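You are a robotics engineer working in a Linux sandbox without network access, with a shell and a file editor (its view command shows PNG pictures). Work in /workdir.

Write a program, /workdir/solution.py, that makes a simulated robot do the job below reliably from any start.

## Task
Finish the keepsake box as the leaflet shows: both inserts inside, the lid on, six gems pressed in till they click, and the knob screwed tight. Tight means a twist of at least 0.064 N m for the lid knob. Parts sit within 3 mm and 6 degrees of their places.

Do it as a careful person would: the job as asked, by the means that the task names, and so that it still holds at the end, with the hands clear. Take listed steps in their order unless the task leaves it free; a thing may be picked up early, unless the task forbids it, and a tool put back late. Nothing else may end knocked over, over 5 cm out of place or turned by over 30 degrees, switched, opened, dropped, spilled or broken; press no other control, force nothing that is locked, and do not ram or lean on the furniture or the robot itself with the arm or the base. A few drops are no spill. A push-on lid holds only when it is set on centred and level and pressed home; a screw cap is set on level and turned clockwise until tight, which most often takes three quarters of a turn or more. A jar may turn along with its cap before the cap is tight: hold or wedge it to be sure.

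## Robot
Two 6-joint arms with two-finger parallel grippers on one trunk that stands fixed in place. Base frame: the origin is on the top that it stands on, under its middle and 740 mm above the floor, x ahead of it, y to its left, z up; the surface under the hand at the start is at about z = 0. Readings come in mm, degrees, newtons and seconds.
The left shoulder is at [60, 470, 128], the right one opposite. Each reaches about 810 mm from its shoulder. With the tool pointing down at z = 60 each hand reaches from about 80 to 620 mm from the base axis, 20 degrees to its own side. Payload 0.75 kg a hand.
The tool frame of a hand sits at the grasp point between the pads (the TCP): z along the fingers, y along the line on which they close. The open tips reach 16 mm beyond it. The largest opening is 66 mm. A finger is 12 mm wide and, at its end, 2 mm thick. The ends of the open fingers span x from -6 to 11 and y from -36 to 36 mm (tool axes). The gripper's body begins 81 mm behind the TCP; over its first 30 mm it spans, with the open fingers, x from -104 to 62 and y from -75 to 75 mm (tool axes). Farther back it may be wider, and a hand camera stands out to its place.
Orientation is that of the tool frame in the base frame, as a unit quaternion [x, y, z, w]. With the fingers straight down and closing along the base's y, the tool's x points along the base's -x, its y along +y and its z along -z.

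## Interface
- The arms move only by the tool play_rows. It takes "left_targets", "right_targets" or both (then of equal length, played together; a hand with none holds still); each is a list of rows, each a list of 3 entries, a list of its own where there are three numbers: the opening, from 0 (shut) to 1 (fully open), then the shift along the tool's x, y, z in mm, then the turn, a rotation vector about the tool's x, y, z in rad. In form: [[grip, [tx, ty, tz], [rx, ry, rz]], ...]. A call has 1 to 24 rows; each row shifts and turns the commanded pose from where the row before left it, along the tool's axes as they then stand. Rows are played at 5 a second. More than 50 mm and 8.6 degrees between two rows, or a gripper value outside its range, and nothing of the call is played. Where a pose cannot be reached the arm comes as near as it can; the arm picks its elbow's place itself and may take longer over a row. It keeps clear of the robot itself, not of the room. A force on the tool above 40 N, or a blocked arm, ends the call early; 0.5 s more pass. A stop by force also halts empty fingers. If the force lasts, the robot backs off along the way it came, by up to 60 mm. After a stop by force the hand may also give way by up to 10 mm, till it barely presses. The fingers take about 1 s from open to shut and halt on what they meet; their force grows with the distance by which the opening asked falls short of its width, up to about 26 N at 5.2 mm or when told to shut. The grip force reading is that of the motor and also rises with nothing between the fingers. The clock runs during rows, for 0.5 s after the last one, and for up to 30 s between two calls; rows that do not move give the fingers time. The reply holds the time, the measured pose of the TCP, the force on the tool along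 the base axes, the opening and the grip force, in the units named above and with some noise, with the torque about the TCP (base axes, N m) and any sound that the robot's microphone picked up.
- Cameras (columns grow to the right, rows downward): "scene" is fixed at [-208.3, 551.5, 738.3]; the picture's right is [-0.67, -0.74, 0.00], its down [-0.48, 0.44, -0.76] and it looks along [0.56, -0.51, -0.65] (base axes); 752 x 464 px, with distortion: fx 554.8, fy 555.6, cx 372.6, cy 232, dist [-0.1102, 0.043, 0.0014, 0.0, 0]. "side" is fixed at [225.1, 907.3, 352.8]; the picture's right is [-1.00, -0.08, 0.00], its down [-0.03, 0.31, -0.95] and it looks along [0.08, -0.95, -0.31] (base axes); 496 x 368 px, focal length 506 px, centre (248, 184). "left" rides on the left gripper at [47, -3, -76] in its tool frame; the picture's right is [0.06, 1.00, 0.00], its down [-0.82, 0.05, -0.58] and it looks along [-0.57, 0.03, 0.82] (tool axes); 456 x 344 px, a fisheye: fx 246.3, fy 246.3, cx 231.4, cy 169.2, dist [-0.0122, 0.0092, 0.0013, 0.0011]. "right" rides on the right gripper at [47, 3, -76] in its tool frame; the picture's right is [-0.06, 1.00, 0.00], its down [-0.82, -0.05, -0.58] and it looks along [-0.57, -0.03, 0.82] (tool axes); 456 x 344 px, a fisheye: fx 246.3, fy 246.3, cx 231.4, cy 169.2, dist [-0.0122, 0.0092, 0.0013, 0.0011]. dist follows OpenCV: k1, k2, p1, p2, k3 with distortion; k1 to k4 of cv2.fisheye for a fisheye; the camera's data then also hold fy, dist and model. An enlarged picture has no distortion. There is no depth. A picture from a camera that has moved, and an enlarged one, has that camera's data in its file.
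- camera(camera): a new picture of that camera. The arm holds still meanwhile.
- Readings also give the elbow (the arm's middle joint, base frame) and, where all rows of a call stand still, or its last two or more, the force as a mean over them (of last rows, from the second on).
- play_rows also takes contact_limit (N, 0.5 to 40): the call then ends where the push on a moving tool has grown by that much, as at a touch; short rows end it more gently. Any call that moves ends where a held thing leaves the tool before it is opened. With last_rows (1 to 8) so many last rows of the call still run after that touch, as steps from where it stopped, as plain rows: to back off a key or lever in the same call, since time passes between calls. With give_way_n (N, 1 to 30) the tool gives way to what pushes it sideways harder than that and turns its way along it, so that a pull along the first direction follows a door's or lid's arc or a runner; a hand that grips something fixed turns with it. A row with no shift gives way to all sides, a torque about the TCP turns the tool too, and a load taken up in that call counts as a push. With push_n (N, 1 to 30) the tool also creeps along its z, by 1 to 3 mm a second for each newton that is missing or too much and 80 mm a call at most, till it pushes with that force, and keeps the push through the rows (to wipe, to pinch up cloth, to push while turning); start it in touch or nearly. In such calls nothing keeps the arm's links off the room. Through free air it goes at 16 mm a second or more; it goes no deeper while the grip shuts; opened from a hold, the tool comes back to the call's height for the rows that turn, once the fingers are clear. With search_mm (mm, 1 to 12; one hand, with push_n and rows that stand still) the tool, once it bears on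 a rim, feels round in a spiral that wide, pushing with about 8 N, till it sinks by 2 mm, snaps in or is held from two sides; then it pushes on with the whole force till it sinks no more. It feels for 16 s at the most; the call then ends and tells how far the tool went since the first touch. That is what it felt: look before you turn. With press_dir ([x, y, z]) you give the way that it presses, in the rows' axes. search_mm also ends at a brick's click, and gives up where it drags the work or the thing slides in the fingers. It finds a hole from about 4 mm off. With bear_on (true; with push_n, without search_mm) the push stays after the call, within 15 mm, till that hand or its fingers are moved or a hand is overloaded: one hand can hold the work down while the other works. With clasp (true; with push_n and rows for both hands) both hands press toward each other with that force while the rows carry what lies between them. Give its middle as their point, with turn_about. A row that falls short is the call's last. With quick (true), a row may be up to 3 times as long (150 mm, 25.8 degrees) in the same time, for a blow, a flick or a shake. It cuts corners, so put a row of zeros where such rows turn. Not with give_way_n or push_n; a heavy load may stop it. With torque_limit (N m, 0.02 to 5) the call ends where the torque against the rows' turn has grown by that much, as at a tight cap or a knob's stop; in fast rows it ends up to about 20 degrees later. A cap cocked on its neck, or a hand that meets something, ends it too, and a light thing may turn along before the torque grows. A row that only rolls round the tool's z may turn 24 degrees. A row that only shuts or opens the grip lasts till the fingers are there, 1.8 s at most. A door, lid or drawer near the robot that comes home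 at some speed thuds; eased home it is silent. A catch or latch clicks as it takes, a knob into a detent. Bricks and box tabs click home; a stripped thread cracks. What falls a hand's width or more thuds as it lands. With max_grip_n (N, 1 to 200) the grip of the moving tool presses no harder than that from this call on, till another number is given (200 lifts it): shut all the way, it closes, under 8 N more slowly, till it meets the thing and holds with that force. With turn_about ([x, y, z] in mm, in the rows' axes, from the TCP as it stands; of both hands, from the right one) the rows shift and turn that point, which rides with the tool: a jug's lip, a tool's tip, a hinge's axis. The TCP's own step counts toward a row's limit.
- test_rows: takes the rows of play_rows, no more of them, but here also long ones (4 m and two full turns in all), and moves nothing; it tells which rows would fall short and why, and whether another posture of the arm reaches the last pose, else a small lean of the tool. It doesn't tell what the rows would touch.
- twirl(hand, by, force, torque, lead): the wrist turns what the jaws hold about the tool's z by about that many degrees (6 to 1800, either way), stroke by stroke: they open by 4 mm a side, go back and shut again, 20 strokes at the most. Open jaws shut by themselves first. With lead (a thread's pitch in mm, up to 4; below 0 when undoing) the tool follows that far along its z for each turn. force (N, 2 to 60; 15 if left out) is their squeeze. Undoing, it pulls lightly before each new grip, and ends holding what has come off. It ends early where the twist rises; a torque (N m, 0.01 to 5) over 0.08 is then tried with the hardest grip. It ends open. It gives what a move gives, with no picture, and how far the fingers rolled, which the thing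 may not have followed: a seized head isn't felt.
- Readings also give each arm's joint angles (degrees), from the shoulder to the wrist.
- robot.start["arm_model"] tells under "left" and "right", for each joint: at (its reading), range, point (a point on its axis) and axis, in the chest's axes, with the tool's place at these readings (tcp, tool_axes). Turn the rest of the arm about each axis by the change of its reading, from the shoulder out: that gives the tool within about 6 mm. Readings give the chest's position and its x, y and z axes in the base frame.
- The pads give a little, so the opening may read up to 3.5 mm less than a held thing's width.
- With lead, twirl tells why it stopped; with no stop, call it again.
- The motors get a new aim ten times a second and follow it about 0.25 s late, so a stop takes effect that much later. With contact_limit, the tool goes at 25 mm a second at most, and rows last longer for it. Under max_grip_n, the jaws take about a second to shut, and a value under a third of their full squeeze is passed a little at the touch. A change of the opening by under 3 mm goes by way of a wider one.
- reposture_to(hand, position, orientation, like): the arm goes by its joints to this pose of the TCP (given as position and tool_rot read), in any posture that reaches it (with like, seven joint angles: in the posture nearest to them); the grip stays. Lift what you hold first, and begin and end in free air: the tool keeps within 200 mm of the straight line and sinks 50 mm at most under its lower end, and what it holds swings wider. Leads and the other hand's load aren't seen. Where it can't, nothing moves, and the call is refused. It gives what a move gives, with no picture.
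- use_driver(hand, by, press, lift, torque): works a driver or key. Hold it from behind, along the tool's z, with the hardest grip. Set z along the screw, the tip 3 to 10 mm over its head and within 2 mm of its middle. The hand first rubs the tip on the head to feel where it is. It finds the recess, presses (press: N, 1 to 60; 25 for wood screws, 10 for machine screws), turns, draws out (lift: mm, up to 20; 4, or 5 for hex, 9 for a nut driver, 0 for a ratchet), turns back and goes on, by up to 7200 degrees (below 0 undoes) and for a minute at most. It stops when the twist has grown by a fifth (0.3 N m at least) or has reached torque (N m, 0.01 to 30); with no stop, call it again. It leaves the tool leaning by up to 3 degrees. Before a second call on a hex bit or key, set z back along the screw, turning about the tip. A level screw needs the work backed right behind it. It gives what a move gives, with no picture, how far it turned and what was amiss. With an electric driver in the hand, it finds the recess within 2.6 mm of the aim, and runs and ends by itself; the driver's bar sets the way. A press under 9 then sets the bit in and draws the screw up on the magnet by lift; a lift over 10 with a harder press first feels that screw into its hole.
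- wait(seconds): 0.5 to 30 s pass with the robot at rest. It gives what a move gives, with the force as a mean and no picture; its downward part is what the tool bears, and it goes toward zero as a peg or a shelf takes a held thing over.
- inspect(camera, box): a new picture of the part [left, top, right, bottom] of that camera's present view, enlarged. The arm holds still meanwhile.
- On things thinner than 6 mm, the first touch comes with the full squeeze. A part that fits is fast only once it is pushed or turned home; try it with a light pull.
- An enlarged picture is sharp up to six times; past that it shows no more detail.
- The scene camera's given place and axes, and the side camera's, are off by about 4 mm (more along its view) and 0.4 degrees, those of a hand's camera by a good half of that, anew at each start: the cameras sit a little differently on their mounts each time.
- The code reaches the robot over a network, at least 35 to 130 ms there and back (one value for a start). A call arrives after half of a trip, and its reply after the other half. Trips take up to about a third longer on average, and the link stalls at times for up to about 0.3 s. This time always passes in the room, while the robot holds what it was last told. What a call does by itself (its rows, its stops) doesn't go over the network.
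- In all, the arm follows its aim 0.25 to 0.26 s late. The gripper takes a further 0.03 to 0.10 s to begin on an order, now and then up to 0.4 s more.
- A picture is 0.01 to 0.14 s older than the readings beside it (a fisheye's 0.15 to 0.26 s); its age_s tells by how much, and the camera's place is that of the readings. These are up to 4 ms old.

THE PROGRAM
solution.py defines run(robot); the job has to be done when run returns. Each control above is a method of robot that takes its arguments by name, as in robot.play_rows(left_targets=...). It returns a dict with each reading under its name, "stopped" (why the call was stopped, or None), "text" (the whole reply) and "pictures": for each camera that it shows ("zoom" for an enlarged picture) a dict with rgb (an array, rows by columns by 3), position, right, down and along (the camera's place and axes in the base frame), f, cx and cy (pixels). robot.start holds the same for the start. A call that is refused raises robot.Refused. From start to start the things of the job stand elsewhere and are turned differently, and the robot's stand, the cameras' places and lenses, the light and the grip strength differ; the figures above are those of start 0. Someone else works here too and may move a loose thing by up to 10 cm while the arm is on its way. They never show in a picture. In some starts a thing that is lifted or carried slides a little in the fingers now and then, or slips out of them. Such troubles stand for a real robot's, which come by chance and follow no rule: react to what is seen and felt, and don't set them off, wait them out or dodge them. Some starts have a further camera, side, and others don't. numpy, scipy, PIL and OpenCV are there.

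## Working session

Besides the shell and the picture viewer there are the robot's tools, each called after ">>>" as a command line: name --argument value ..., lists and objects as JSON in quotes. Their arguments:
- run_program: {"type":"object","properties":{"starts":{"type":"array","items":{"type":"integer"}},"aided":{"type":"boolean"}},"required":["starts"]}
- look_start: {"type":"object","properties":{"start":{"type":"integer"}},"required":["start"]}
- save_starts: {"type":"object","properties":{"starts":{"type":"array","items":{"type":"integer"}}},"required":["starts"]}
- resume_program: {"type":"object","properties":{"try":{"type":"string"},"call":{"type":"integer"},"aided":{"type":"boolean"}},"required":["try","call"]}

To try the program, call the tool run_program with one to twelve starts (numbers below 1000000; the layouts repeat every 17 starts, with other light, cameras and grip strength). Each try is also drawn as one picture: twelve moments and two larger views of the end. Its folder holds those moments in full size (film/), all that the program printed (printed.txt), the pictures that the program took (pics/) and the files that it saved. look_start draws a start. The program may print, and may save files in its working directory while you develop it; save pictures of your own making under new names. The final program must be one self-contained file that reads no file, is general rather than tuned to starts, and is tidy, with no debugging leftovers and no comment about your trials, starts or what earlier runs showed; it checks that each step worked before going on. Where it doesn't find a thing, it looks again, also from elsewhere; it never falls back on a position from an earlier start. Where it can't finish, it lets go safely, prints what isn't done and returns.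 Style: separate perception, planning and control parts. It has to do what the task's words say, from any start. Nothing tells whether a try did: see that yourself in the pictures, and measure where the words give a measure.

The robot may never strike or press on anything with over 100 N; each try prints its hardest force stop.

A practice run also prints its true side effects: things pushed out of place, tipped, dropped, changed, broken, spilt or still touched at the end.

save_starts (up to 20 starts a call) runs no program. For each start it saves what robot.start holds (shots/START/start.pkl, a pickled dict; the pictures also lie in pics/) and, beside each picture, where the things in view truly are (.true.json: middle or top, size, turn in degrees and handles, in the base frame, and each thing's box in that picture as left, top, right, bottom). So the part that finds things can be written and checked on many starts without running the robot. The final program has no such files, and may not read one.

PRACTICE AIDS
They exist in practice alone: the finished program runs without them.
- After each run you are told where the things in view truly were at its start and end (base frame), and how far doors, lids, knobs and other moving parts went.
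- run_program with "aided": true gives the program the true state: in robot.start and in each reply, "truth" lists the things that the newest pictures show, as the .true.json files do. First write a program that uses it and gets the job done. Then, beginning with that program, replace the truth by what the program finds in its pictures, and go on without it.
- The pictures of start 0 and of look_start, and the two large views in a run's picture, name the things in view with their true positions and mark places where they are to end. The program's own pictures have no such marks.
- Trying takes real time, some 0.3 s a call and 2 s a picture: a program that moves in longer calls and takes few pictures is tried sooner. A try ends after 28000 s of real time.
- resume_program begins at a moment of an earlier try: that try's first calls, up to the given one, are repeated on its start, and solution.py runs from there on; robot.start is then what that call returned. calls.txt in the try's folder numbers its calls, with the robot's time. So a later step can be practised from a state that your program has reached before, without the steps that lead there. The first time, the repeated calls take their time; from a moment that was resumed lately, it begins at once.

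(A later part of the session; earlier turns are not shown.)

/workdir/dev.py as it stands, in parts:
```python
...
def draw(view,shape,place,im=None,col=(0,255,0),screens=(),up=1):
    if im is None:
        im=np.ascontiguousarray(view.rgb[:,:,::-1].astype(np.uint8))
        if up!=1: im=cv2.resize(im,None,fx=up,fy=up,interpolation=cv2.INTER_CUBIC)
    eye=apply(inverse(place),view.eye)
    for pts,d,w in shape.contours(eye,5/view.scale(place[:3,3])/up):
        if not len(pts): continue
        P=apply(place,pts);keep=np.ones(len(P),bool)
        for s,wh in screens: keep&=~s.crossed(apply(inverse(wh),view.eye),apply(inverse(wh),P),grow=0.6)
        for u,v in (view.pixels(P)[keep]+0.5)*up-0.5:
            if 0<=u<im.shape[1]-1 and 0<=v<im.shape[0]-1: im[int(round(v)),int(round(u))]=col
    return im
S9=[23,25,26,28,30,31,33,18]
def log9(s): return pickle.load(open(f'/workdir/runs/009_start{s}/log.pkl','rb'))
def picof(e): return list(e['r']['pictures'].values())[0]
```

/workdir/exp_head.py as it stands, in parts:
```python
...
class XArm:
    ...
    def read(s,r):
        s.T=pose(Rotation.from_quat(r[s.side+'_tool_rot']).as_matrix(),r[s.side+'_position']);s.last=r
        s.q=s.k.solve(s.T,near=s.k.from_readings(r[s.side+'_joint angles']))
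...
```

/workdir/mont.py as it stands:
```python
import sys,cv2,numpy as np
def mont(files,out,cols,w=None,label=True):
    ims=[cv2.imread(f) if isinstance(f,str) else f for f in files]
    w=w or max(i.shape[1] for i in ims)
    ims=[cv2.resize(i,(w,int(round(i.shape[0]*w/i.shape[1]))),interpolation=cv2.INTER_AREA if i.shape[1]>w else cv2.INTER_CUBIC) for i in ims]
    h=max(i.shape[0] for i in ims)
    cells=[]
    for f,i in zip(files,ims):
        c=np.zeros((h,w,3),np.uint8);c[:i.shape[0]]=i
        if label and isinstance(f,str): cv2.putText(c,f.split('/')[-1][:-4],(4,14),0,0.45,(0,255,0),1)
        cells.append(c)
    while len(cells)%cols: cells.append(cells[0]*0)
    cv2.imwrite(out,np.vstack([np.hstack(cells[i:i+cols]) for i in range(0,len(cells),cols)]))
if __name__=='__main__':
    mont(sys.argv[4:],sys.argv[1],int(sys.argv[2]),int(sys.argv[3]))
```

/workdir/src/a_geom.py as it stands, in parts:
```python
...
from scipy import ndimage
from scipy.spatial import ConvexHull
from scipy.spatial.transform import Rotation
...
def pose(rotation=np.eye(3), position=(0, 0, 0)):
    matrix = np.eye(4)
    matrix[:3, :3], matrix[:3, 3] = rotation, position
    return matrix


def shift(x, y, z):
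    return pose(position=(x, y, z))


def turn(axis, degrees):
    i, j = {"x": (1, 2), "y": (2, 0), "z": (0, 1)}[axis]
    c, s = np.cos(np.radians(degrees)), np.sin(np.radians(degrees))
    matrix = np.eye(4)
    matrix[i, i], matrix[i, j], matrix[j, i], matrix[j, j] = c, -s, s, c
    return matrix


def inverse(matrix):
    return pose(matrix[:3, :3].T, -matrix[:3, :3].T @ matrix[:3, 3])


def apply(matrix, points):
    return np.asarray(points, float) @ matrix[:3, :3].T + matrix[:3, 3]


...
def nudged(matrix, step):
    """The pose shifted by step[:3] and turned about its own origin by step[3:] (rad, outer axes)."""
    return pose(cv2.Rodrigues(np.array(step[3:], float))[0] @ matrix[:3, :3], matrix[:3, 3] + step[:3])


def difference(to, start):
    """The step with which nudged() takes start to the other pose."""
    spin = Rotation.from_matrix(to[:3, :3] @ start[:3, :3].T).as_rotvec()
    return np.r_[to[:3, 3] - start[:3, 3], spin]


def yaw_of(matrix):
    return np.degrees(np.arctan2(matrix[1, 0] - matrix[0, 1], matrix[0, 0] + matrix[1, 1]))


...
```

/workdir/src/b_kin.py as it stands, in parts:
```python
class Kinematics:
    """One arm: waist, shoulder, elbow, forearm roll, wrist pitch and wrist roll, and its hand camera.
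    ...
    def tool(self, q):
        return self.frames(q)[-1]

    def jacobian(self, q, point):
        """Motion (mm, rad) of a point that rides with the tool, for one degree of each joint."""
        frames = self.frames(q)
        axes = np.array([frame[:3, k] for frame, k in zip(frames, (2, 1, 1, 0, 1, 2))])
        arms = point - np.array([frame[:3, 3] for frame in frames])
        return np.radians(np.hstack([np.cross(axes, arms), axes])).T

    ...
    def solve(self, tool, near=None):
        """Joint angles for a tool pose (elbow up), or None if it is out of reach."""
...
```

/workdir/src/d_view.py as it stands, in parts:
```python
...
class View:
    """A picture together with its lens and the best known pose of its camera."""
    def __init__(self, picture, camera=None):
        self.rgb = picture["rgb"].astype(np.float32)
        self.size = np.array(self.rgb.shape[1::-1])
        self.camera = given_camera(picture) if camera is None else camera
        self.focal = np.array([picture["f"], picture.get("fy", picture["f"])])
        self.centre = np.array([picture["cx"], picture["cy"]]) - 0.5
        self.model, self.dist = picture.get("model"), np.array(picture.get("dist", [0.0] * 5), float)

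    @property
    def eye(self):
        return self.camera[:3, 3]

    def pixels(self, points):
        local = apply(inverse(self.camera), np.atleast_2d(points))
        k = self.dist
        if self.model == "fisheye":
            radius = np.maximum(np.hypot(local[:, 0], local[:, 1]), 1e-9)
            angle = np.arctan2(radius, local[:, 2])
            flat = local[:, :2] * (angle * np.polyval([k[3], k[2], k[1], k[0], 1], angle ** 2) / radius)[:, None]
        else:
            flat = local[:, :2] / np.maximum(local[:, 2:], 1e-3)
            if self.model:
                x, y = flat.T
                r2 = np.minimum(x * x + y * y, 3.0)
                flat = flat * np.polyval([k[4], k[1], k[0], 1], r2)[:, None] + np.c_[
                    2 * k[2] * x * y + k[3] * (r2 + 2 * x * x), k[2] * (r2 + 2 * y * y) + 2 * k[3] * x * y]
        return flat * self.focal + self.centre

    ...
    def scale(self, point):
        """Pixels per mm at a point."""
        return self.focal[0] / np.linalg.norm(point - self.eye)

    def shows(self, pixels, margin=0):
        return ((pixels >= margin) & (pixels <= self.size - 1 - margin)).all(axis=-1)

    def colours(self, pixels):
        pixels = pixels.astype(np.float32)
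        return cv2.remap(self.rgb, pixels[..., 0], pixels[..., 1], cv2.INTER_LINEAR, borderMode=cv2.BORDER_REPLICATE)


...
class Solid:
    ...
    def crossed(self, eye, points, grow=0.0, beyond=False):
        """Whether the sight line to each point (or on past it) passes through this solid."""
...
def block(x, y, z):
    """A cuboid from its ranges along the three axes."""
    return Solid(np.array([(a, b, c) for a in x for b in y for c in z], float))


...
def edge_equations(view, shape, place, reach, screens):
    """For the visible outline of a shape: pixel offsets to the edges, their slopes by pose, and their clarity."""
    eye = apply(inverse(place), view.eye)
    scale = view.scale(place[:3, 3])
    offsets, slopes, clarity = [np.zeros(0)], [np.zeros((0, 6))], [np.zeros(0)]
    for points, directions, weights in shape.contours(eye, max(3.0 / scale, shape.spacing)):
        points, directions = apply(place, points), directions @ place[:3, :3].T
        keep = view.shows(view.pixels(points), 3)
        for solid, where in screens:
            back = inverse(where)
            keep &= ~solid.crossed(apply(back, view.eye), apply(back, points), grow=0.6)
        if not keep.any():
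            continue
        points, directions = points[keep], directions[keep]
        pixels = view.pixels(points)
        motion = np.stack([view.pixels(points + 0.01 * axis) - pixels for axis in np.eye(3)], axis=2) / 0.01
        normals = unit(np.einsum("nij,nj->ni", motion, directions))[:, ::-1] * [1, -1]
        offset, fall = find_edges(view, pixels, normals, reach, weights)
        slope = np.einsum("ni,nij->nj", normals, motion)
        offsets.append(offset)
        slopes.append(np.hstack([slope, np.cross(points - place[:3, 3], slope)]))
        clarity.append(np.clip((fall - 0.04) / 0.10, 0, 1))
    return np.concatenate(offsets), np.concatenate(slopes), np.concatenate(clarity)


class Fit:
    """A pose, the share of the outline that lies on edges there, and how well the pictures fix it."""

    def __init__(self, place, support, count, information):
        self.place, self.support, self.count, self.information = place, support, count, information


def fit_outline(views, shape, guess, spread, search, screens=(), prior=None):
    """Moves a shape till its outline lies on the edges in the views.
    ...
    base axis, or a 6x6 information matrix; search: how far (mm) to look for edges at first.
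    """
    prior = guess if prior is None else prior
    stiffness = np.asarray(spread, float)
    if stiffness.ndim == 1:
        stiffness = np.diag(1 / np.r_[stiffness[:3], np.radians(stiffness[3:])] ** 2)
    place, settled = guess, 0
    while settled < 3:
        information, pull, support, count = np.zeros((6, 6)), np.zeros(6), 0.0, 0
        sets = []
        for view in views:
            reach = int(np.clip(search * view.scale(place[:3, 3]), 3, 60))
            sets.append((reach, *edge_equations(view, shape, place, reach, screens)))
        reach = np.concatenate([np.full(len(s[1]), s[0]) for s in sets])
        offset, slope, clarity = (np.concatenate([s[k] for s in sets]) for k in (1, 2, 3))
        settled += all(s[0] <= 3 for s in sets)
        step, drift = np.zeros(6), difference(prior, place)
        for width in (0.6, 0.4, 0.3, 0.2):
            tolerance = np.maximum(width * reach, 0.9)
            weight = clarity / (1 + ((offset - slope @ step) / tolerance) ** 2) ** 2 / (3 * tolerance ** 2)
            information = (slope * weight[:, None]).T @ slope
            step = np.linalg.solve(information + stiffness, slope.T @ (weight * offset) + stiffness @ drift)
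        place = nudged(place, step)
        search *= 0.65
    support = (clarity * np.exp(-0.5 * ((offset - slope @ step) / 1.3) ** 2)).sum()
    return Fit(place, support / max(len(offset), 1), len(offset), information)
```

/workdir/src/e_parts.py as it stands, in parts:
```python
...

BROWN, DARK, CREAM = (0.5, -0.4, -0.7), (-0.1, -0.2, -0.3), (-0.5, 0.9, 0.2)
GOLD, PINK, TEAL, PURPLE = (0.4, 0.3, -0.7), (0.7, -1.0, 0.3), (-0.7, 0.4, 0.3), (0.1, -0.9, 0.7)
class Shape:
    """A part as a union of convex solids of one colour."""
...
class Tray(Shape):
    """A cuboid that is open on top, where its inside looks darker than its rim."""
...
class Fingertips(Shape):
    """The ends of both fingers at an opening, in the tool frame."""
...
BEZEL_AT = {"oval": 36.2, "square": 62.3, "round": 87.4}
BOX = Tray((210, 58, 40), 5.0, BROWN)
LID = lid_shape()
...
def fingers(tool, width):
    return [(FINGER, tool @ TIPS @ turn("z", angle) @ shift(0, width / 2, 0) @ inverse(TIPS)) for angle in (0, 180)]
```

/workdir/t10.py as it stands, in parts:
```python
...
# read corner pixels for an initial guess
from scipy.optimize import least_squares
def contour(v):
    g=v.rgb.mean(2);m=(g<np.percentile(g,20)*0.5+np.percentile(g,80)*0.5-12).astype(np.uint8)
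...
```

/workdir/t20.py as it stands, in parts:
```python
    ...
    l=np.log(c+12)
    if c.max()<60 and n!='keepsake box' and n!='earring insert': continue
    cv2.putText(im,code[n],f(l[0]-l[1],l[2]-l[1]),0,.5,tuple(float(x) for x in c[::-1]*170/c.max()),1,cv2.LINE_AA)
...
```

View /workdir/v/a.png

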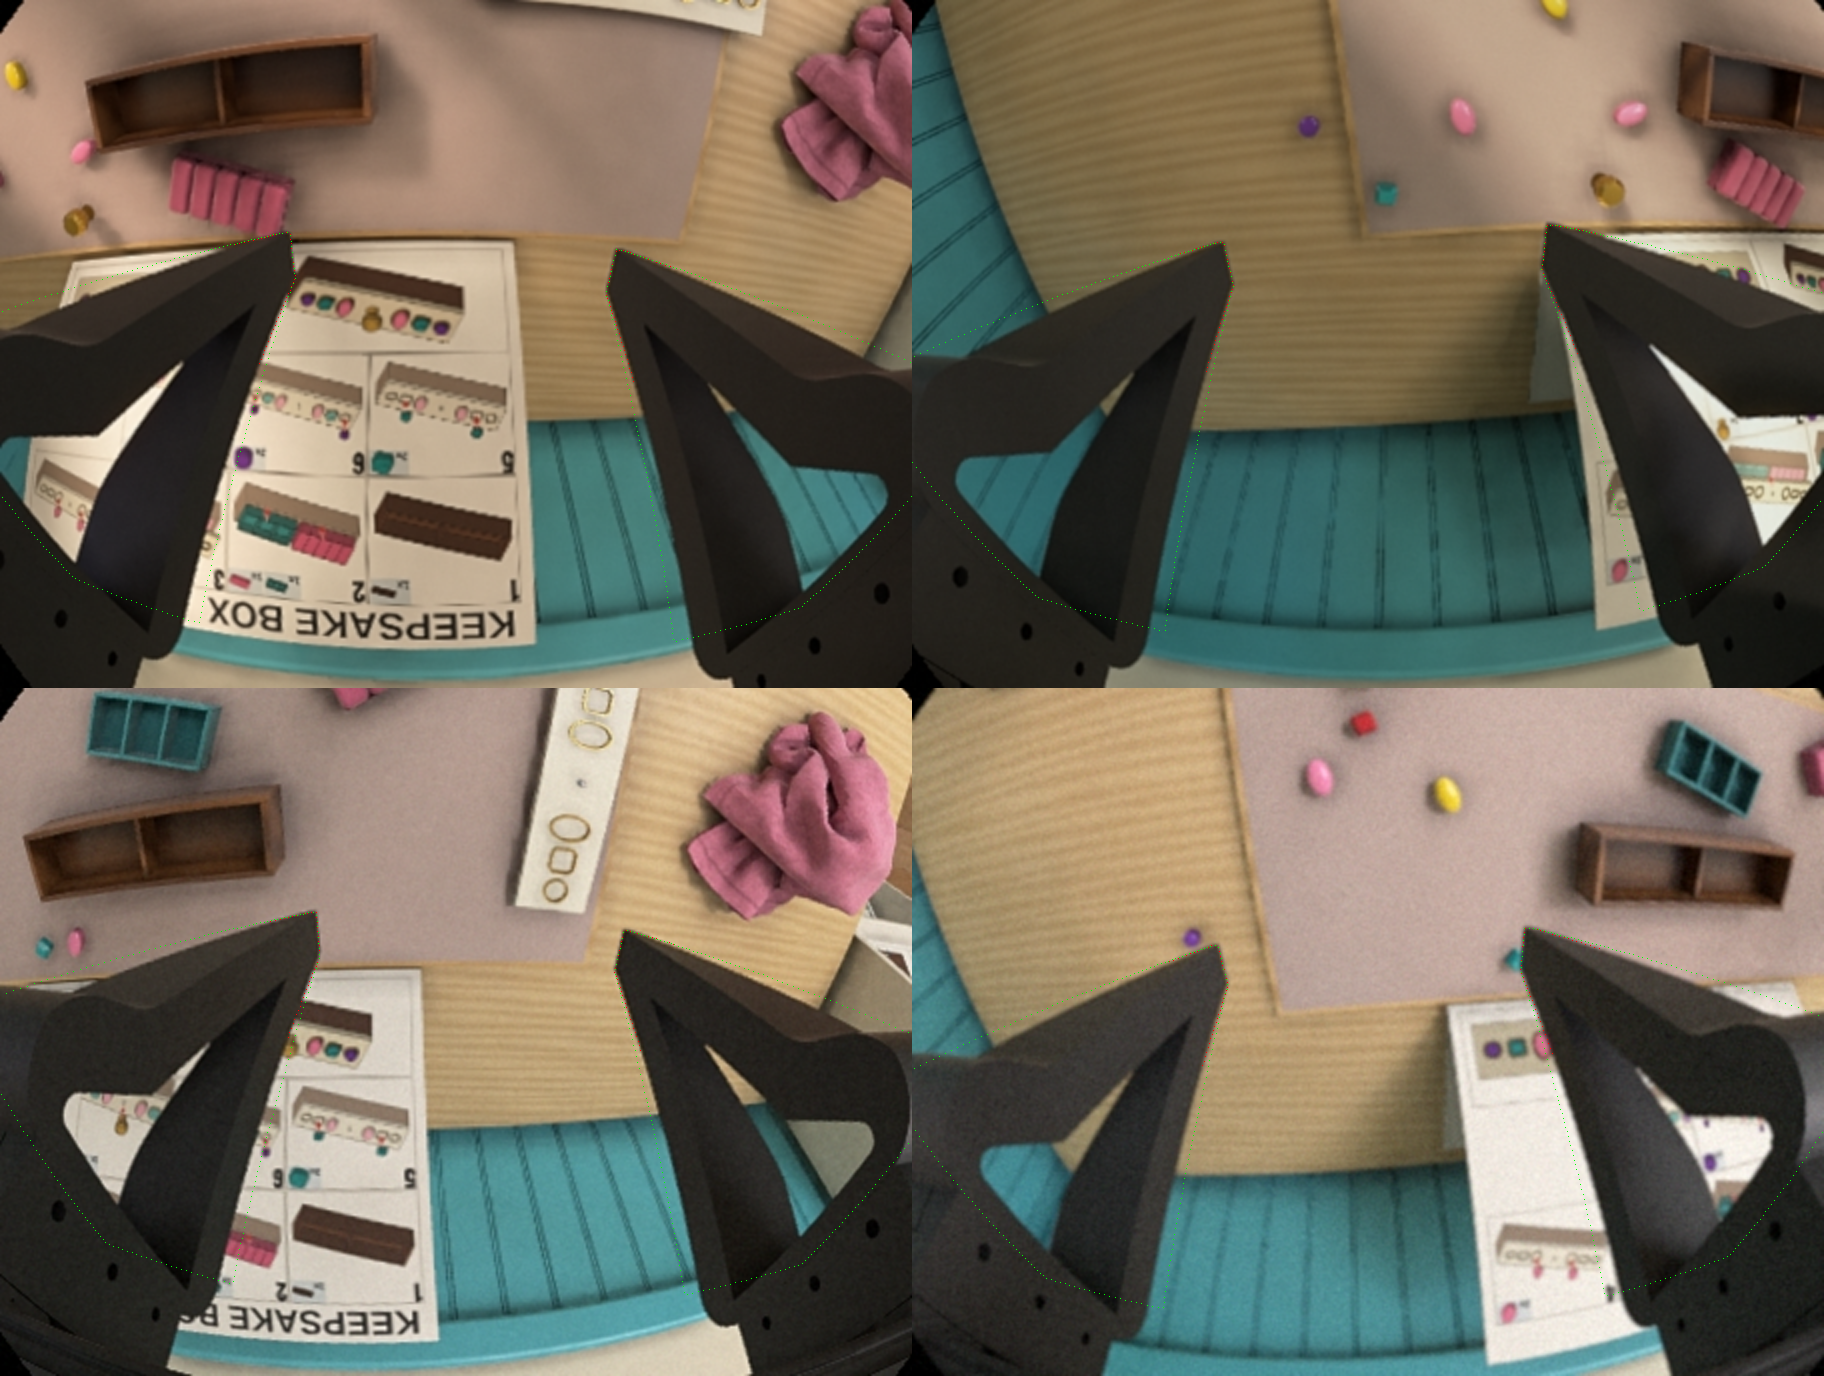

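```bash
cd /workdir; sed -i "s/    if c.max()<60 and/    if np.isnan(c).any() or c.max()<60 and/" t20.py; rm v/a.png; python3 t20.py 2>/dev/null
```

```text
['board', 'earring insert', 'keepsake box', 'keepsake box leaflet', 'keepsake box lid', 'lid knob', 'oval gem', 'pink t-shirt', 'red square gem', 'ring insert', 'round gem', 'square gem', 'wood', 'yellow oval gem']
```

View /workdir/v/a.png

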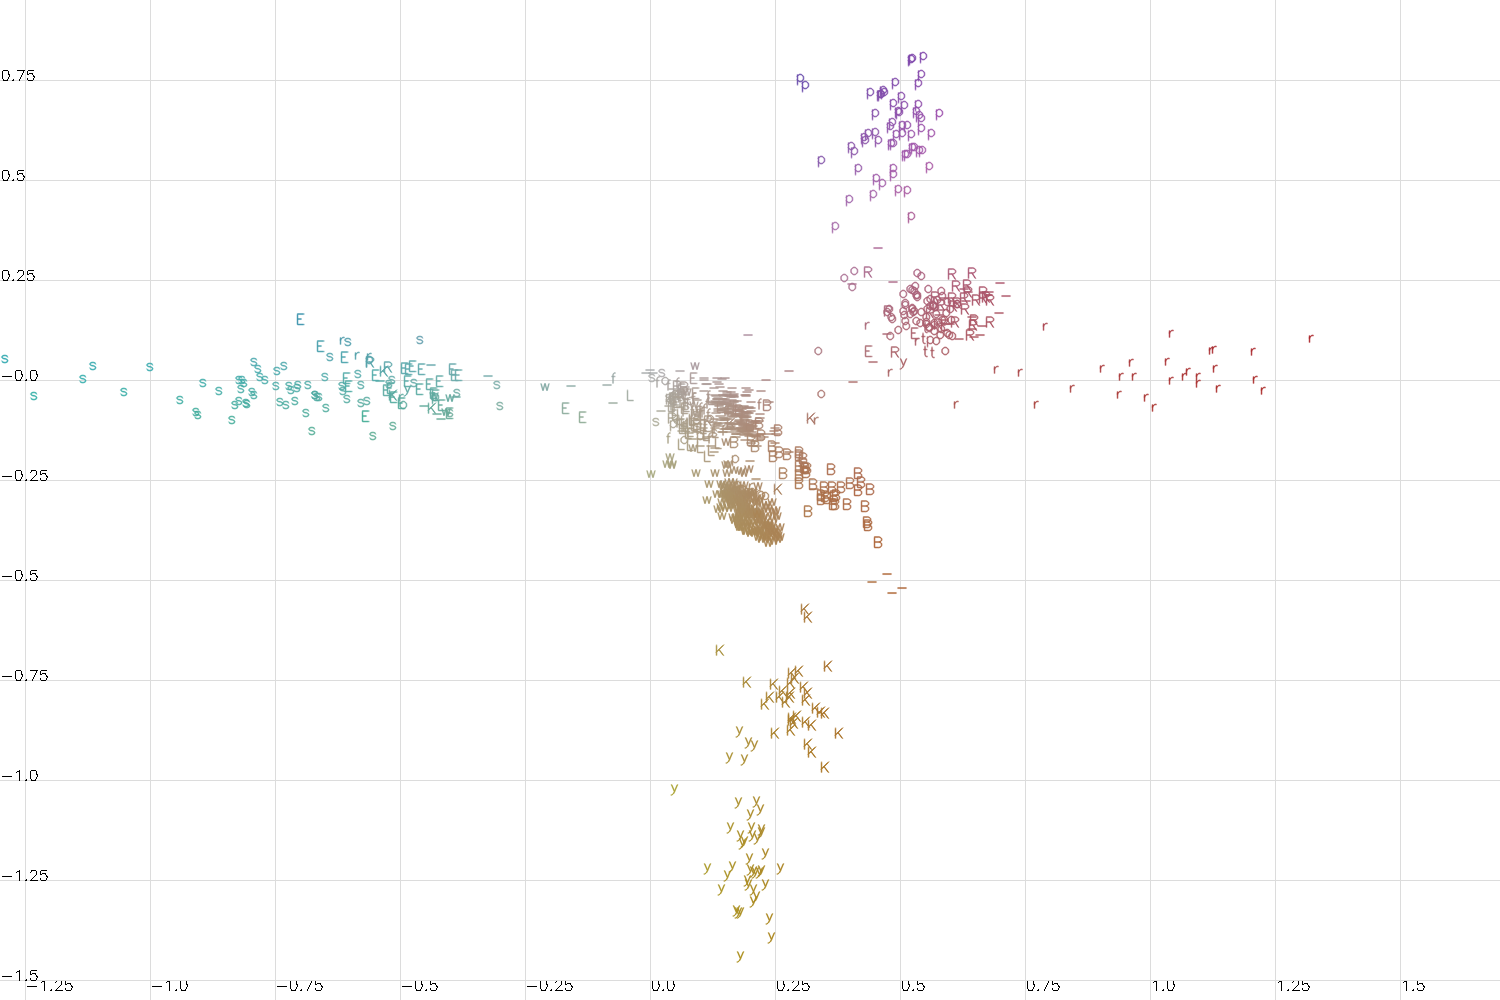

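```bash
cd /workdir; python3 - <<'EOF'
s=open('src/d_view.py').read()
s=s.replace('''        self.model, self.dist = picture.get("model"), np.array(picture.get("dist", [0.0] * 5), float)
''','''        self.lens, self.dist = picture.get("model"), np.array(picture.get("dist", [0.0] * 5), float)
        self.screens = []
''').replace('self.model ==','self.lens ==').replace('if self.model:','if self.lens:')
s=s.replace('''        keep = view.shows(view.pixels(points), 3)
        for solid, where in screens:
            back = inverse(where)
            keep &= ~solid.crossed(apply(back, view.eye), apply(back, points), grow=0.6)
''','''        keep = view.sees(points, screens)
''')
s=s.replace('''    def colours(self, pixels):''','''    def sees(self, points, screens=()):
        """Which points lie in the picture and behind none of the screens, given as (solid, pose)."""
        seen = self.shows(self.pixels(points), 3)
        for solid, place in [*self.screens, *screens]:
            back = inverse(place)
            seen &= ~solid.crossed(apply(back, self.eye), apply(back, points), grow=0.6)
        return seen

    def colours(self, pixels):''')
open('src/d_view.py','w').write(s)
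s=open('src/a_geom.py').read()
s=s.replace('from scipy.spatial import','from scipy.optimize import least_squares\nfrom scipy.spatial import')
open('src/a_geom.py','w').write(s)
s=open('dev.py').read()
s=s.replace('''keep=np.ones(len(P),bool)
        for s,wh in screens: keep&=~s.crossed(apply(inverse(wh),view.eye),apply(inverse(wh),P),grow=0.6)''','keep=view.sees(P,screens)')
s+='''
def handviews(s):
    st,L=log9(s);M={side:Kinematics(st,side) for side in('left','right')};V=[]
    for e in L:
        if e.get('pic'):
            v=HandView(picof(e),M[e['side']],e['q'],e['last'][e['side']+'_grip_width']);v.tag=e['tag'];v.thing=e.get('thing');v.side=e['side'];V.append(v)
    return st,M,V,L[-1]['things']
'''
open('dev.py','w').write(s)
EOF
cat > src/f_calib.py <<'EOF'


# ======================================================================================
# Perception: where the hands and their cameras truly are
# ======================================================================================

OFFSET_SPREAD = np.array([0.8, 0.8, 1.0, 1.5, 2.5, 3.0])
JOINT_PLAY = np.array([0.1, 0.1, 0.1, 0.15, 0.15, 0.2])
BOARD_TOP = 8.0


class HandView(View):
    """A picture of a hand camera, posed by the joint readings and the present calibration."""

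    def __init__(self, picture, model, q, width):
        super().__init__(picture)
        self.picture, self.model, self.q, self.width = picture, model, q, width
        self.refresh()

    def refresh(self):
        self.tool = self.model.tool(self.q)
        self.camera = self.tool @ self.model.mount
        self.screens = fingers(self.tool, self.width)


def calibrate_mount(model, views):
    """Finds where the camera sits on the hand from the open fingertips in its pictures."""
    tips = Fingertips(np.mean([view.width for view in views]))
    fit = fit_outline([View(view.picture, model.mount) for view in views], tips, np.eye(4), [3, 3, 3, 0.1, 0.1, 0.1], 6)
    if fit.support > 0.5:
        model.mount = inverse(fit.place) @ model.mount
    for view in views:
        view.refresh()


def adjust_offsets(sightings, box):
    """Sets the joint offsets with which all sightings (view, fit) agree on one level box; returns its pose."""
    models = list({id(view.model): view.model for view, _ in sightings}.values())
    terms = []
    for view, fit in sightings:
        play = view.model.jacobian(view.q, fit.place[:3, 3]) * JOINT_PLAY
        floor = np.diag(np.r_[0.3, 0.3, 0.4, np.radians([0.3, 0.3, 0.1])] ** 2)
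        covariance = 4 * np.linalg.inv(fit.information + 1e-6 * np.eye(6)) + play @ play.T + floor
        terms.append((view, inverse(view.tool) @ fit.place, np.linalg.inv(np.linalg.cholesky(covariance))))

    def residuals(x):
        for model, offsets in zip(models, x[4:].reshape(-1, 6)):
            model.offsets = offsets.copy()
        place = shift(*x[:3]) @ turn("z", x[3])
        errors = [weight @ difference(view.model.tool(view.q) @ seen, place) for view, seen, weight in terms]
        errors = [error / (1 + error @ error / 25) ** 0.25 for error in errors]
        return np.r_[np.ravel(errors), (x[4:].reshape(-1, 6) / OFFSET_SPREAD).ravel(), (x[2] - BOARD_TOP) / 0.3]

    start = np.r_[box[:3, 3], yaw_of(box), np.ravel([model.offsets for model in models])]
    x = least_squares(residuals, start, ftol=1e-5).x
    residuals(x)
    return shift(*x[:3]) @ turn("z", x[3])
EOF
cat > t21.py <<'EOF'
from dev import *
import time
out={}
for s in S9:
    t0=time.time()
    st,M,V,things=handviews(s)
    for side,m in M.items(): calibrate_mount(m,[v for v in V if v.side==side and v.tag=='survey'])
    for v in V: v.refresh()
    tb=[t for t in things if t['name']=='keepsake box'][0];T=shift(*tb['centre'][:2],8)@turn('z',tb['yaw'])
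    S=[]
    for v in V:
        if v.tag!='box':continue
        fs=[fit_outline([v],BOX,shift(a,b,0)@T,[25,25,12,4,4,4],12,prior=T) for a in(-20,0,20) for b in(-20,0,20)]
        f=max(fs,key=lambda f:f.support)
        fs=[fit_outline([v],BOX,f.place@shift(0,0,30)@turn('x',a)@shift(0,0,-30),[25,25,12,4,4,4],3,prior=T) for a in(-7,0,7)]
        f=max(fs,key=lambda f:f.support);S.append((v,f))
    print(s,[(round(f.support,2),f.count) for v,f in S])
    B=adjust_offsets(S,T)
    for it in range(2):
        for v in V: v.refresh()
        S=[(v,fit_outline([v],BOX,B,[10,10,5,2,2,2],6 if it==0 else 3)) for v in V if v.tag!='part']
        S=[(v,f) for v,f in S if f.support>0.55 and f.count>60]
        B=adjust_offsets(S,B)
    print('   ',[(round(f.support,2),f.count) for v,f in S])
    print('    box err',B[:3,3]-T[:3,3],round(yaw_of(B)+90,2),M['left'].offsets,M['right'].offsets,round(time.time()-t0,1))
    old=[(v,inverse(v.tool)@f.place) for v,f in S]
    for v in V: v.refresh()
    R=np.array([difference(v.tool@z,B) for v,z in old]);R[:,3:]=np.degrees(R[:,3:]);print('    rms',np.sqrt((R**2).mean(0)))
    out[s]={k:(m.offsets,m.mount) for k,m in M.items()}
pickle.dump(out,open('v/cal9.pkl','wb'))
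EOF
python3 t21.py
```

```text
23 [(np.float64(0.89), 403), (np.float64(0.87), 396), (np.float64(0.89), 394), (np.float64(0.78), 412)]
    [(np.float64(0.67), 203), (np.float64(0.88), 402), (np.float64(0.92), 408), (np.float64(0.65), 177), (np.float64(0.89), 394), (np.float64(0.78), 413)]
    box err [-18.86   3.6   -0.03] 1.08 [-0.1  -0.28  0.11 -1.35  3.6  -1.17] [ 0.33 -0.4   0.29  2.33  1.46  0.08] 0.8
    rms [1.89 1.07 1.07 0.45 1.21 0.22]
25 [(np.float64(0.88), 403), (np.float64(0.63), 396), (np.float64(0.7), 380), (np.float64(0.83), 397)]
    [(np.float64(0.55), 219), (np.float64(0.61), 71), (np.float64(0.68), 407), (np.float64(0.63), 396), (np.float64(0.8), 381), (np.float64(0.8), 397)]
    box err [-6.33  5.49  0.01] 3.84 [-0.52  0.52 -0.88  1.88  1.77 -1.86] [ 1.36  0.32 -0.15 -2.74 -1.57 -0.31] 0.8
    rms [1.35 0.72 1.15 0.74 1.13 0.1 ]
26 [(np.float64(0.55), 349), (np.float64(0.89), 503), (np.float64(0.88), 389), (np.float64(0.81), 421)]
    [(np.float64(0.62), 123), (np.float64(0.7), 178), (np.float64(0.76), 379), (np.float64(0.89), 503), (np.float64(0.75), 194), (np.float64(0.76), 395), (np.float64(0.81), 421)]
    box err [-2.28  1.12 -0.01] 0.11 [-0.24 -0.22 -0.05  0.78  1.2   5.14] [-0.09 -0.07 -0.07  0.38  0.68 -0.99] 0.8
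    rms [0.59 0.89 1.12 0.53 0.56 0.32]
28 [(np.float64(0.97), 311), (np.float64(0.88), 478), (np.float64(0.85), 386), (np.float64(0.84), 443)]
    [(np.float64(0.59), 81), (np.float64(0.77), 170), (np.float64(0.97), 311), (np.float64(0.88), 479), (np.float64(0.86), 386), (np.float64(0.81), 445)]
    box err [ -9.75 -10.34  -0.01] -1.3 [-1.   -0.08  0.02 -0.47 -0.95  2.9 ] [-1.86 -0.43 -0.16  4.41  2.79 -0.64] 0.7
    rms [1.22 1.7  1.59 0.69 1.58 0.27]
30 [(np.float64(0.61), 385), (np.float64(0.66), 398), (np.float64(0.76), 337), (np.float64(0.87), 425)]
    [(np.float64(0.6), 211), (np.float64(0.8), 79), (np.float64(0.79), 390), (np.float64(0.92), 409), (np.float64(0.62), 116), (np.float64(0.87), 343), (np.float64(0.82), 420)]
    box err [ 1.13 -1.91 -0.01] -0.68 [ 0.3  -0.07 -0.24 -1.73 -0.45 -0.36] [-0.3   0.03 -0.11 -0.17  0.94  0.43] 0.7
    rms [1.08 1.75 3.38 0.79 0.57 0.3 ]
31 [(np.float64(0.87), 399), (np.float64(0.88), 348), (np.float64(0.93), 369), (np.float64(0.8), 419)]
    [(np.float64(0.56), 104), (np.float64(0.85), 401), (np.float64(0.87), 347), (np.float64(0.77), 179), (np.float64(0.92), 369), (np.float64(0.8), 418)]
    box err [-11.35  10.58  -0.02] 2.16 [ 1.02 -0.2   0.44  1.63  3.57  0.42] [ 0.9   0.08 -0.22  1.98 -0.83 -0.21] 0.7
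    rms [0.97 1.86 1.36 0.76 0.92 0.41]
33 [(np.float64(0.9), 383), (np.float64(0.88), 423), (np.float64(0.68), 315), (np.float64(0.86), 460)]
    [(np.float64(0.56), 215), (np.float64(0.75), 87), (np.float64(0.7), 387), (np.float64(0.88), 423), (np.float64(0.65), 160), (np.float64(0.92), 325), (np.float64(0.78), 455)]
    box err [ 8.33 -1.57 -0.01] -0.01 [ 0.95 -1.26  0.86 -1.68 -2.73  0.34] [-1.87 -0.21 -0.35  3.98  0.1   1.38] 0.8
    rms [1.69 1.54 1.55 0.71 2.03 0.25]
18 [(np.float64(0.87), 388), (np.float64(0.96), 462), (np.float64(0.69), 307), (np.float64(0.72), 442)]
    [(np.float64(0.87), 388), (np.float64(0.95), 463), (np.float64(0.83), 308), (np.float64(0.66), 451)]
    box err [-12.21  22.22   0.  ] 4.13 [ 1.99 -0.82  0.53 -1.87  4.36  2.77] [-0.94  0.06  0.42  1.98  0.21 -3.73] 0.7
    rms [1.16 1.28 1.57 0.98 2.22 0.33]
```

```bash
cd /workdir; cat >> t21.py <<'EOF'
ims=[]
for v in V:
    if v.tag=='box':
        f=fit_outline([v],BOX,B,[10,10,5,2,2,2],3);ims.append(draw(v,BOX,f.place,up=2))
        u=v.pixels(apply(f.place,BOX.vertices))*2;c=u.mean(0).astype(int)
        ims[-1]=ims[-1][max(0,c[1]-300):max(0,c[1]-300)+600]
mont(ims,'v/a.png',2,800)
EOF
rm v/a.png; python3 t21.py >/dev/null
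```

```text
(no output)
```

View /workdir/v/a.png

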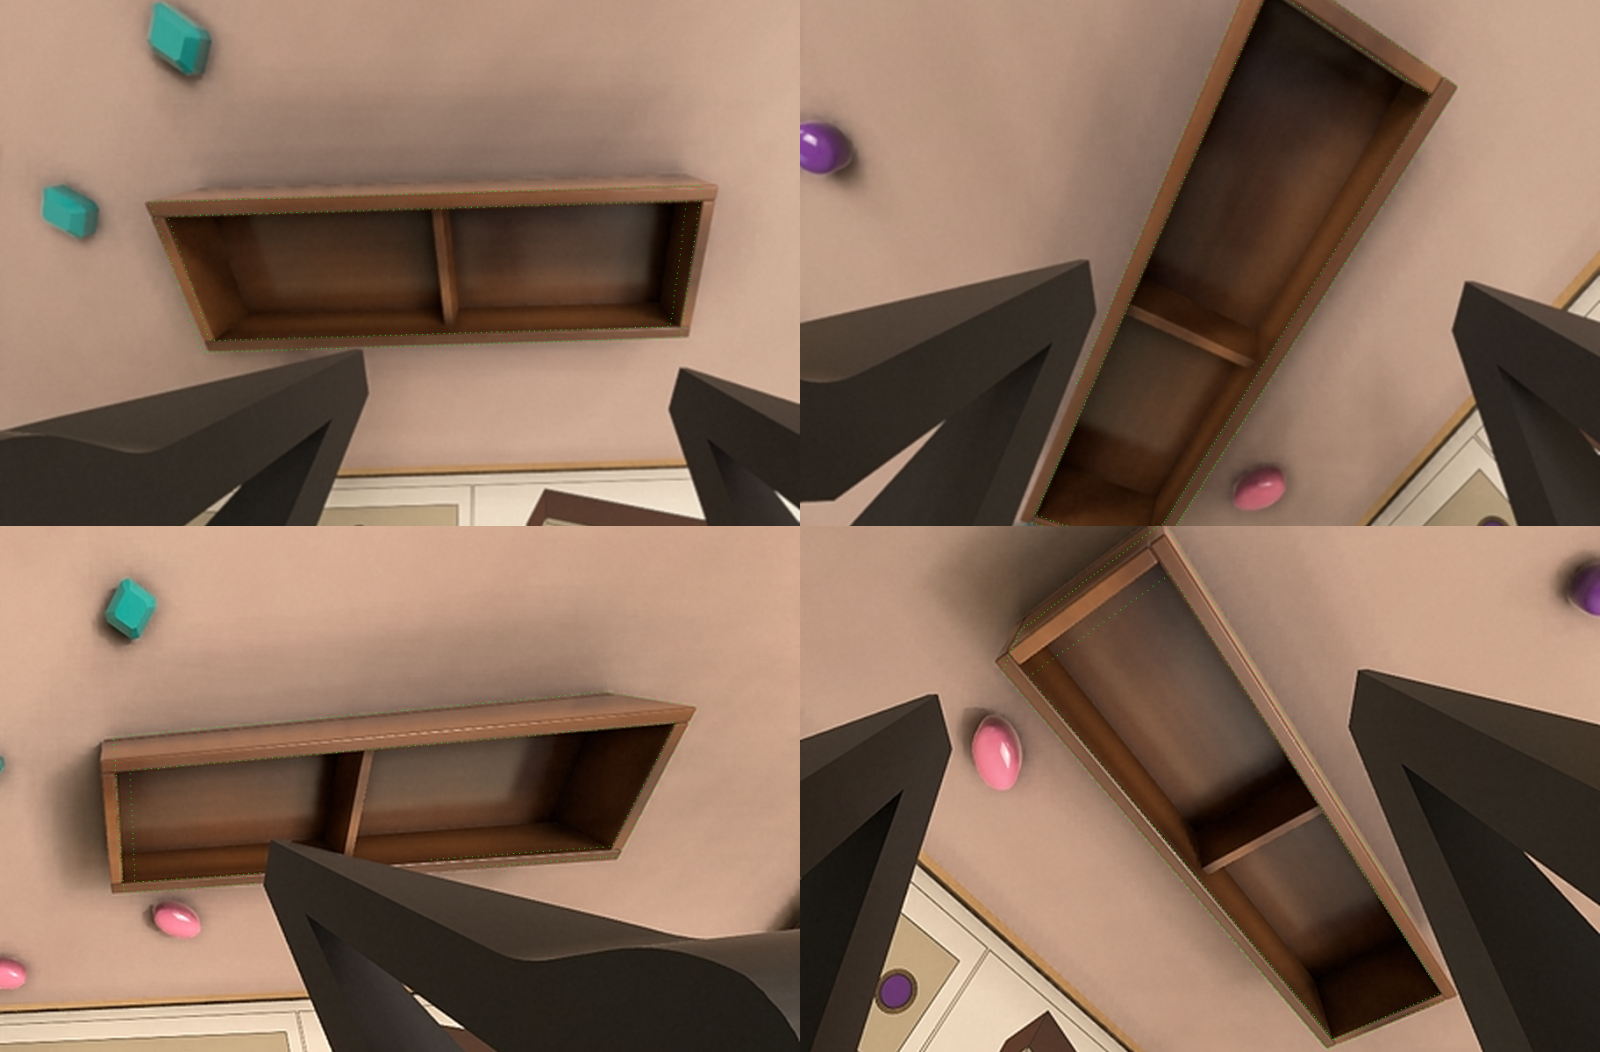

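```bash
cd /workdir; python3 - <<'EOF'
s=open('src/e_parts.py').read()
s=s.replace('''BROWN, DARK, CREAM = (0.5, -0.4, -0.7), (-0.1, -0.2, -0.3), (-0.5, 0.9, 0.2)''','''BROWN, DARK, CREAM, MAUVE = (0.7, -0.1, -0.6), (-0.1, -0.2, -0.3), (-0.5, 0.9, 0.2), (0.0, -0.8, 0.8)''')
s=s.replace('''BOX = Tray(''','''BOARD = Shape([block((-355, 355), (-145, 145), (-0.1, 0))], MAUVE, 6.0)
BOX = Tray(''')
open('src/e_parts.py','w').write(s)
s=open('src/f_calib.py').read()
s=s[:s.index('def adjust_offsets')]+'''def calibrate_joints(views, landmarks, search):
    """Finds the joint offsets with which all views agree on the outlines of level landmarks.

    Each landmark has a shape and a place, of which x, y and the turn are refined along the way.
    """
    models = list(dict.fromkeys(view.model for view in views))
    first = 6 * len(models)
    stiffness = np.diag(1 / np.r_[np.tile(OFFSET_SPREAD, len(models)), np.tile([50, 50, 0.2], len(landmarks))] ** 2)
    while search > 0.6:
        terms = []
        for view in views:
            for k, landmark in enumerate(landmarks):
                middle = landmark.place[:3, 3]
                reach = int(np.clip(search * view.scale(middle), 3, 60))
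                jacobian = view.model.jacobian(view.q, middle)
                effect = np.zeros((6, len(stiffness)))
                effect[:, 6 * models.index(view.model) + np.arange(6)] = -jacobian
                effect[[0, 1, 5], first + 3 * k + np.arange(3)] = 1
                play = (jacobian * JOINT_PLAY ** 2) @ jacobian.T
                terms.append((effect, play, reach, *edge_equations(view, landmark.shape, landmark.place, reach, ())))
        drift = -np.r_[np.ravel([model.offsets for model in models]), np.zeros(3 * len(landmarks))]
        step = np.zeros(len(stiffness))
        for width in (0.6, 0.4, 0.3):
            information, pull = stiffness.copy(), stiffness @ drift
            for effect, play, reach, offset, slope, clarity in terms:
                weight = edge_weights(offset - slope @ effect @ step, clarity, max(width * reach, 1.5))
                sharp = (slope * weight[:, None]).T @ slope
                blunt = effect.T @ np.linalg.inv(np.eye(6) + sharp @ play)
                information += blunt @ sharp @ effect
                pull += blunt @ slope.T @ (weight * offset)
            step = np.linalg.solve(information, pull)
        for model, change in zip(models, step[:first].reshape(-1, 6)):
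            model.offsets = model.offsets + change
        for landmark, (x, y, angle) in zip(landmarks, step[first:].reshape(-1, 3)):
            landmark.place = nudged(landmark.place, np.array([x, y, 0, 0, 0, angle]))
        for view in views:
            view.refresh()
        search *= 0.75
'''
open('src/f_calib.py','w').write(s)
s=open('src/d_view.py').read()
s=s.replace('''class Fit:''','''def edge_weights(errors, clarity, tolerance):
    """Inverse variances of edge offsets; those far beyond the tolerance count for next to nothing."""
    return clarity / (1 + (errors / tolerance) ** 2) ** 2 / (3 * tolerance ** 2)


class Fit:''')
s=s.replace('''            tolerance = np.maximum(width * reach, 0.9)
            weight = clarity / (1 + ((offset - slope @ step) / tolerance) ** 2) ** 2 / (3 * tolerance ** 2)
''','''            weight = edge_weights(offset - slope @ step, clarity, np.maximum(width * reach, 0.9))
''').replace('''        information, pull, support, count = np.zeros((6, 6)), np.zeros(6), 0.0, 0
''','')
open('src/d_view.py','w').write(s)
EOF
cat > t21.py <<'EOF'
from dev import *
import time
from types import SimpleNamespace as NS
out={};rng=np.random.default_rng(0)
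dims=[float(x) for x in sys.argv[1:3]] or (355,145)
BOARD=Shape([block((-dims[0],dims[0]),(-dims[1],dims[1]),(-.1,0))],MAUVE,6.)
for s in S9:
    t0=time.time()
    st,M,V,things=handviews(s)
    for side,m in M.items(): calibrate_mount(m,[v for v in V if v.side==side and v.tag=='survey'])
    for v in V: v.refresh()
    tb=[t for t in things if t['name']=='keepsake box'][0];T=shift(*tb['centre'][:2],8)@turn('z',tb['yaw'])
    bd=NS(shape=BOARD,place=shift(-20+rng.normal()*10,rng.normal()*10,0)@T)
    W=[v for v in V if v.tag=='survey']
    calibrate_joints(W,[bd],45)
    e1=difference(bd.place,shift(-20,0,0)@T)
    bx=NS(shape=BOX,place=shift(20,0,0)@bd.place)
    W=[v for v in V if v.tag!='part']
    calibrate_joints(W,[bd,bx],6)
    S=[(v,fit_outline([v],BOX,bx.place,[3,3,2,1,1,1],1)) for v in W if v.tag=='box']
    Sb=[fit_outline([v],BOARD,bd.place,[3,3,2,1,1,1],1) for v in W]
    print(s,np.array([f.support for v,f in S]),np.array([f.support for f in Sb]))
    print('    board',e1[:2],'box err',bx.place[:2,3]-T[:2,3],round(yaw_of(bx.place)+90,2),M['left'].offsets,M['right'].offsets,round(time.time()-t0,1))
    R=np.array([difference(f.place,bx.place) for v,f in S]);R[:,3:]=np.degrees(R[:,3:]);print('    rms',np.sqrt((R**2).mean(0)),'rel',(inverse(bd.place)@bx.place)[:2,3])
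    out[s]={k:(m.offsets,m.mount) for k,m in M.items()}
pickle.dump(out,open('v/cal9.pkl','wb'))
ims=[]
for v in W[1:5]:
    ims.append(draw(v,BOARD,bd.place,up=2,col=(0,0,255)));draw(v,BOX,bx.place,ims[-1],up=2);ims[-1]=ims[-1][:600]
mont(ims,'v/a.png',2,800)
EOF
python3 t21.py
```

```text
23 [0.76 0.91 0.82 0.81] [0.81 0.76 0.7  0.86 0.99 0.76 0.79 0.76 0.97 0.99]
    board [-1.39  3.52] box err [-5.31  1.25] 0.2 [ 0.12  0.07 -0.1   0.12  1.69  0.05] [-0.76 -0.14 -0.08  1.93  0.97 -0.45] 0.4
    rms [0.51 0.53 0.27 0.16 0.66 0.13] rel [-1.78 20.72]
25 [0.56 0.63 0.52 0.48] [0.77 0.86 0.7  0.74 0.81 0.93 0.91 0.79 0.53 0.76]
    board [-1.72  1.05] box err [-2.32  2.08] -0.26 [-0.98  0.94 -1.15  3.34  0.15  1.56] [ 0.47  0.12 -0.07 -2.41 -0.49  2.85] 0.4
    rms [0.86 0.44 0.29 0.24 0.65 0.1 ] rel [-1.2  17.92]
26 [0.77 0.89 0.8  0.76] [0.77 0.67 0.76 0.98 0.97 0.82 0.67 0.81 0.78 0.99]
    board [ 1.81 -0.17] box err [-3.49  1.54] -0.09 [-0.25 -0.25 -0.05  0.71  1.39  5.39] [-0.23 -0.11  0.06  0.79  0.67 -1.02] 0.4
    rms [0.7  0.31 0.44 0.47 0.7  0.14] rel [-0.36 19.76]
28 [0.86 0.95 0.81 0.86] [0.88 0.88 0.88 0.93 0.97 0.9  0.74 0.97 0.89 0.96]
    board [4.16 0.94] box err [2.33 1.03] 0.12 [ 0.09 -0.06  0.01 -0.03 -0.68  2.68] [-0.47 -0.4   0.36  1.78 -1.32 -0.76] 0.4
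    rms [1.02 0.33 0.64 0.21 1.01 0.05] rel [-1.62 19.99]
30 [0.79 0.96 0.77 0.73] [0.8  0.87 0.71 0.98 0.99 0.81 0.81 0.7  0.93 0.99]
    board [2.18 0.87] box err [ 0.06 -0.74] -0.32 [ 0.48 -0.21 -0.07 -1.97 -0.34 -0.49] [-0.32  0.13 -0.23  0.02  0.88  0.  ] 0.4
    rms [0.77 0.49 0.53 0.17 0.82 0.1 ] rel [-0.11 19.79]
31 [0.47 0.54 0.79 0.79] [0.9  0.78 0.77 0.98 0.99 0.82 0.8  0.83 0.95 0.96]
    board [-2.32  8.51] box err [-3.03  5.29] 0.89 [-0.69 -0.1   0.22  5.78  1.38 -0.26] [-0.1   0.13 -0.47  2.11 -0.54  0.06] 0.4
    rms [0.46 0.65 0.68 0.43 0.64 0.2 ] rel [-1.36 19.15]
33 [0.79 0.91 0.27 0.19] [0.82 0.75 0.75 0.99 0.97 0.87 0.8  0.83 0.86 0.88]
    board [9.64 2.96] box err [9.19 0.84] 0.15 [ 0.64 -0.04 -0.56 -1.26 -1.74 -0.47] [-0.92 -0.16  0.07  3.42 -1.05  1.68] 0.4
    rms [0.74 0.59 0.72 0.24 0.81 0.21] rel [ 0.45 20.25]
18 [0.55 0.64 0.85 0.74] [0.79 0.76 0.69 0.99 1.   0.82 0.82 0.78 0.93 0.99]
    board [-0.46  4.98] box err [-3.42  2.52] -0.28 [-0.51  0.2  -0.6   1.54  0.42  4.32] [-0.64  0.12  0.12  0.55  1.84  1.4 ] 0.4
    rms [0.66 0.65 0.32 0.29 0.41 0.08] rel [-0.98 18.32]
```

```bash
cd /workdir; cat > t22.py <<'EOF'
from dev import *
from types import SimpleNamespace as NS
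D=[handviews(s) for s in S9]
for st,M,V,things in D:
    for side,m in M.items(): calibrate_mount(m,[v for v in V if v.side==side and v.tag=='survey'])
    for v in V: v.refresh()
for dims in[(355,145),(355,146),(355,144),(355,143),(354,144),(356,144),(353,144),(356,146),(357,147),(357,145),(358,146)]:
    BOARD=Shape([block((-dims[0],dims[0]),(-dims[1],dims[1]),(-.1,0))],MAUVE,6.);sup=[];err=[];off=[]
    for st,M,V,things in D:
        tb=[t for t in things if t['name']=='keepsake box'][0];T=shift(*tb['centre'][:2],8)@turn('z',tb['yaw'])
        bd=NS(shape=BOARD,place=shift(-20,0,0)@T);W=[v for v in V if v.tag!='part']
        calibrate_joints(W,[bd],45)
        E=[edge_equations(v,BOARD,bd.place,3,()) for v in W]
        sup.append(np.mean([(c*np.exp(-.5*(o/.7)**2)).mean() for o,s,c in E]));err.append(bd.place[:2,3]-T[:2,3]+[20,0]);off+=[m.offsets for m in M.values()]
    print(dims,np.mean(sup).round(3),np.mean(err,0),np.std(err,0),np.mean(off,0))
EOF
python3 t22.py
```

```text
(355, 145) 0.562 [1.2 0. ] [3.15 1.32] [-0.37 -0.11 -0.01  1.   -0.01  0.88]
(355, 146) 0.548 [2.16 0.75] [2.83 1.36] [-0.41 -0.21 -0.22  1.09  0.13  0.88]
(355, 144) 0.556 [0.07 0.54] [3.01 1.8 ] [-0.35  0.01  0.18  1.01 -0.09  0.87]
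(355, 143) 0.524 [-1.15  0.2 ] [3.64 1.66] [-0.3   0.19  0.36  0.99 -0.19  0.83]
(354, 144) 0.53 [-0.1  0.6] [3.44 1.74] [-0.32  0.03  0.19  1.01 -0.17  0.88]
(356, 144) 0.572 [0.32 0.47] [3.18 1.7 ] [-0.34 -0.01  0.18  1.   -0.04  0.86]
(353, 144) 0.524 [-0.38  0.59] [3.39 1.63] [-0.33  0.05  0.2   1.03 -0.25  0.85]
(356, 146) 0.556 [2.23 0.88] [2.84 1.53] [-0.39 -0.24 -0.22  1.06  0.21  0.87]
(357, 147) 0.544 [3.53 0.45] [3.15 2.14] [-0.4  -0.34 -0.4   1.    0.37  0.83]
(357, 145) 0.582 [1.46 0.29] [2.94 1.54] [-0.36 -0.14 -0.05  0.99  0.18  0.87]
(358, 146) 0.583 [ 2.79 -0.24] [2.88 1.66] [-0.38 -0.28 -0.24  0.95  0.38  0.91]
```

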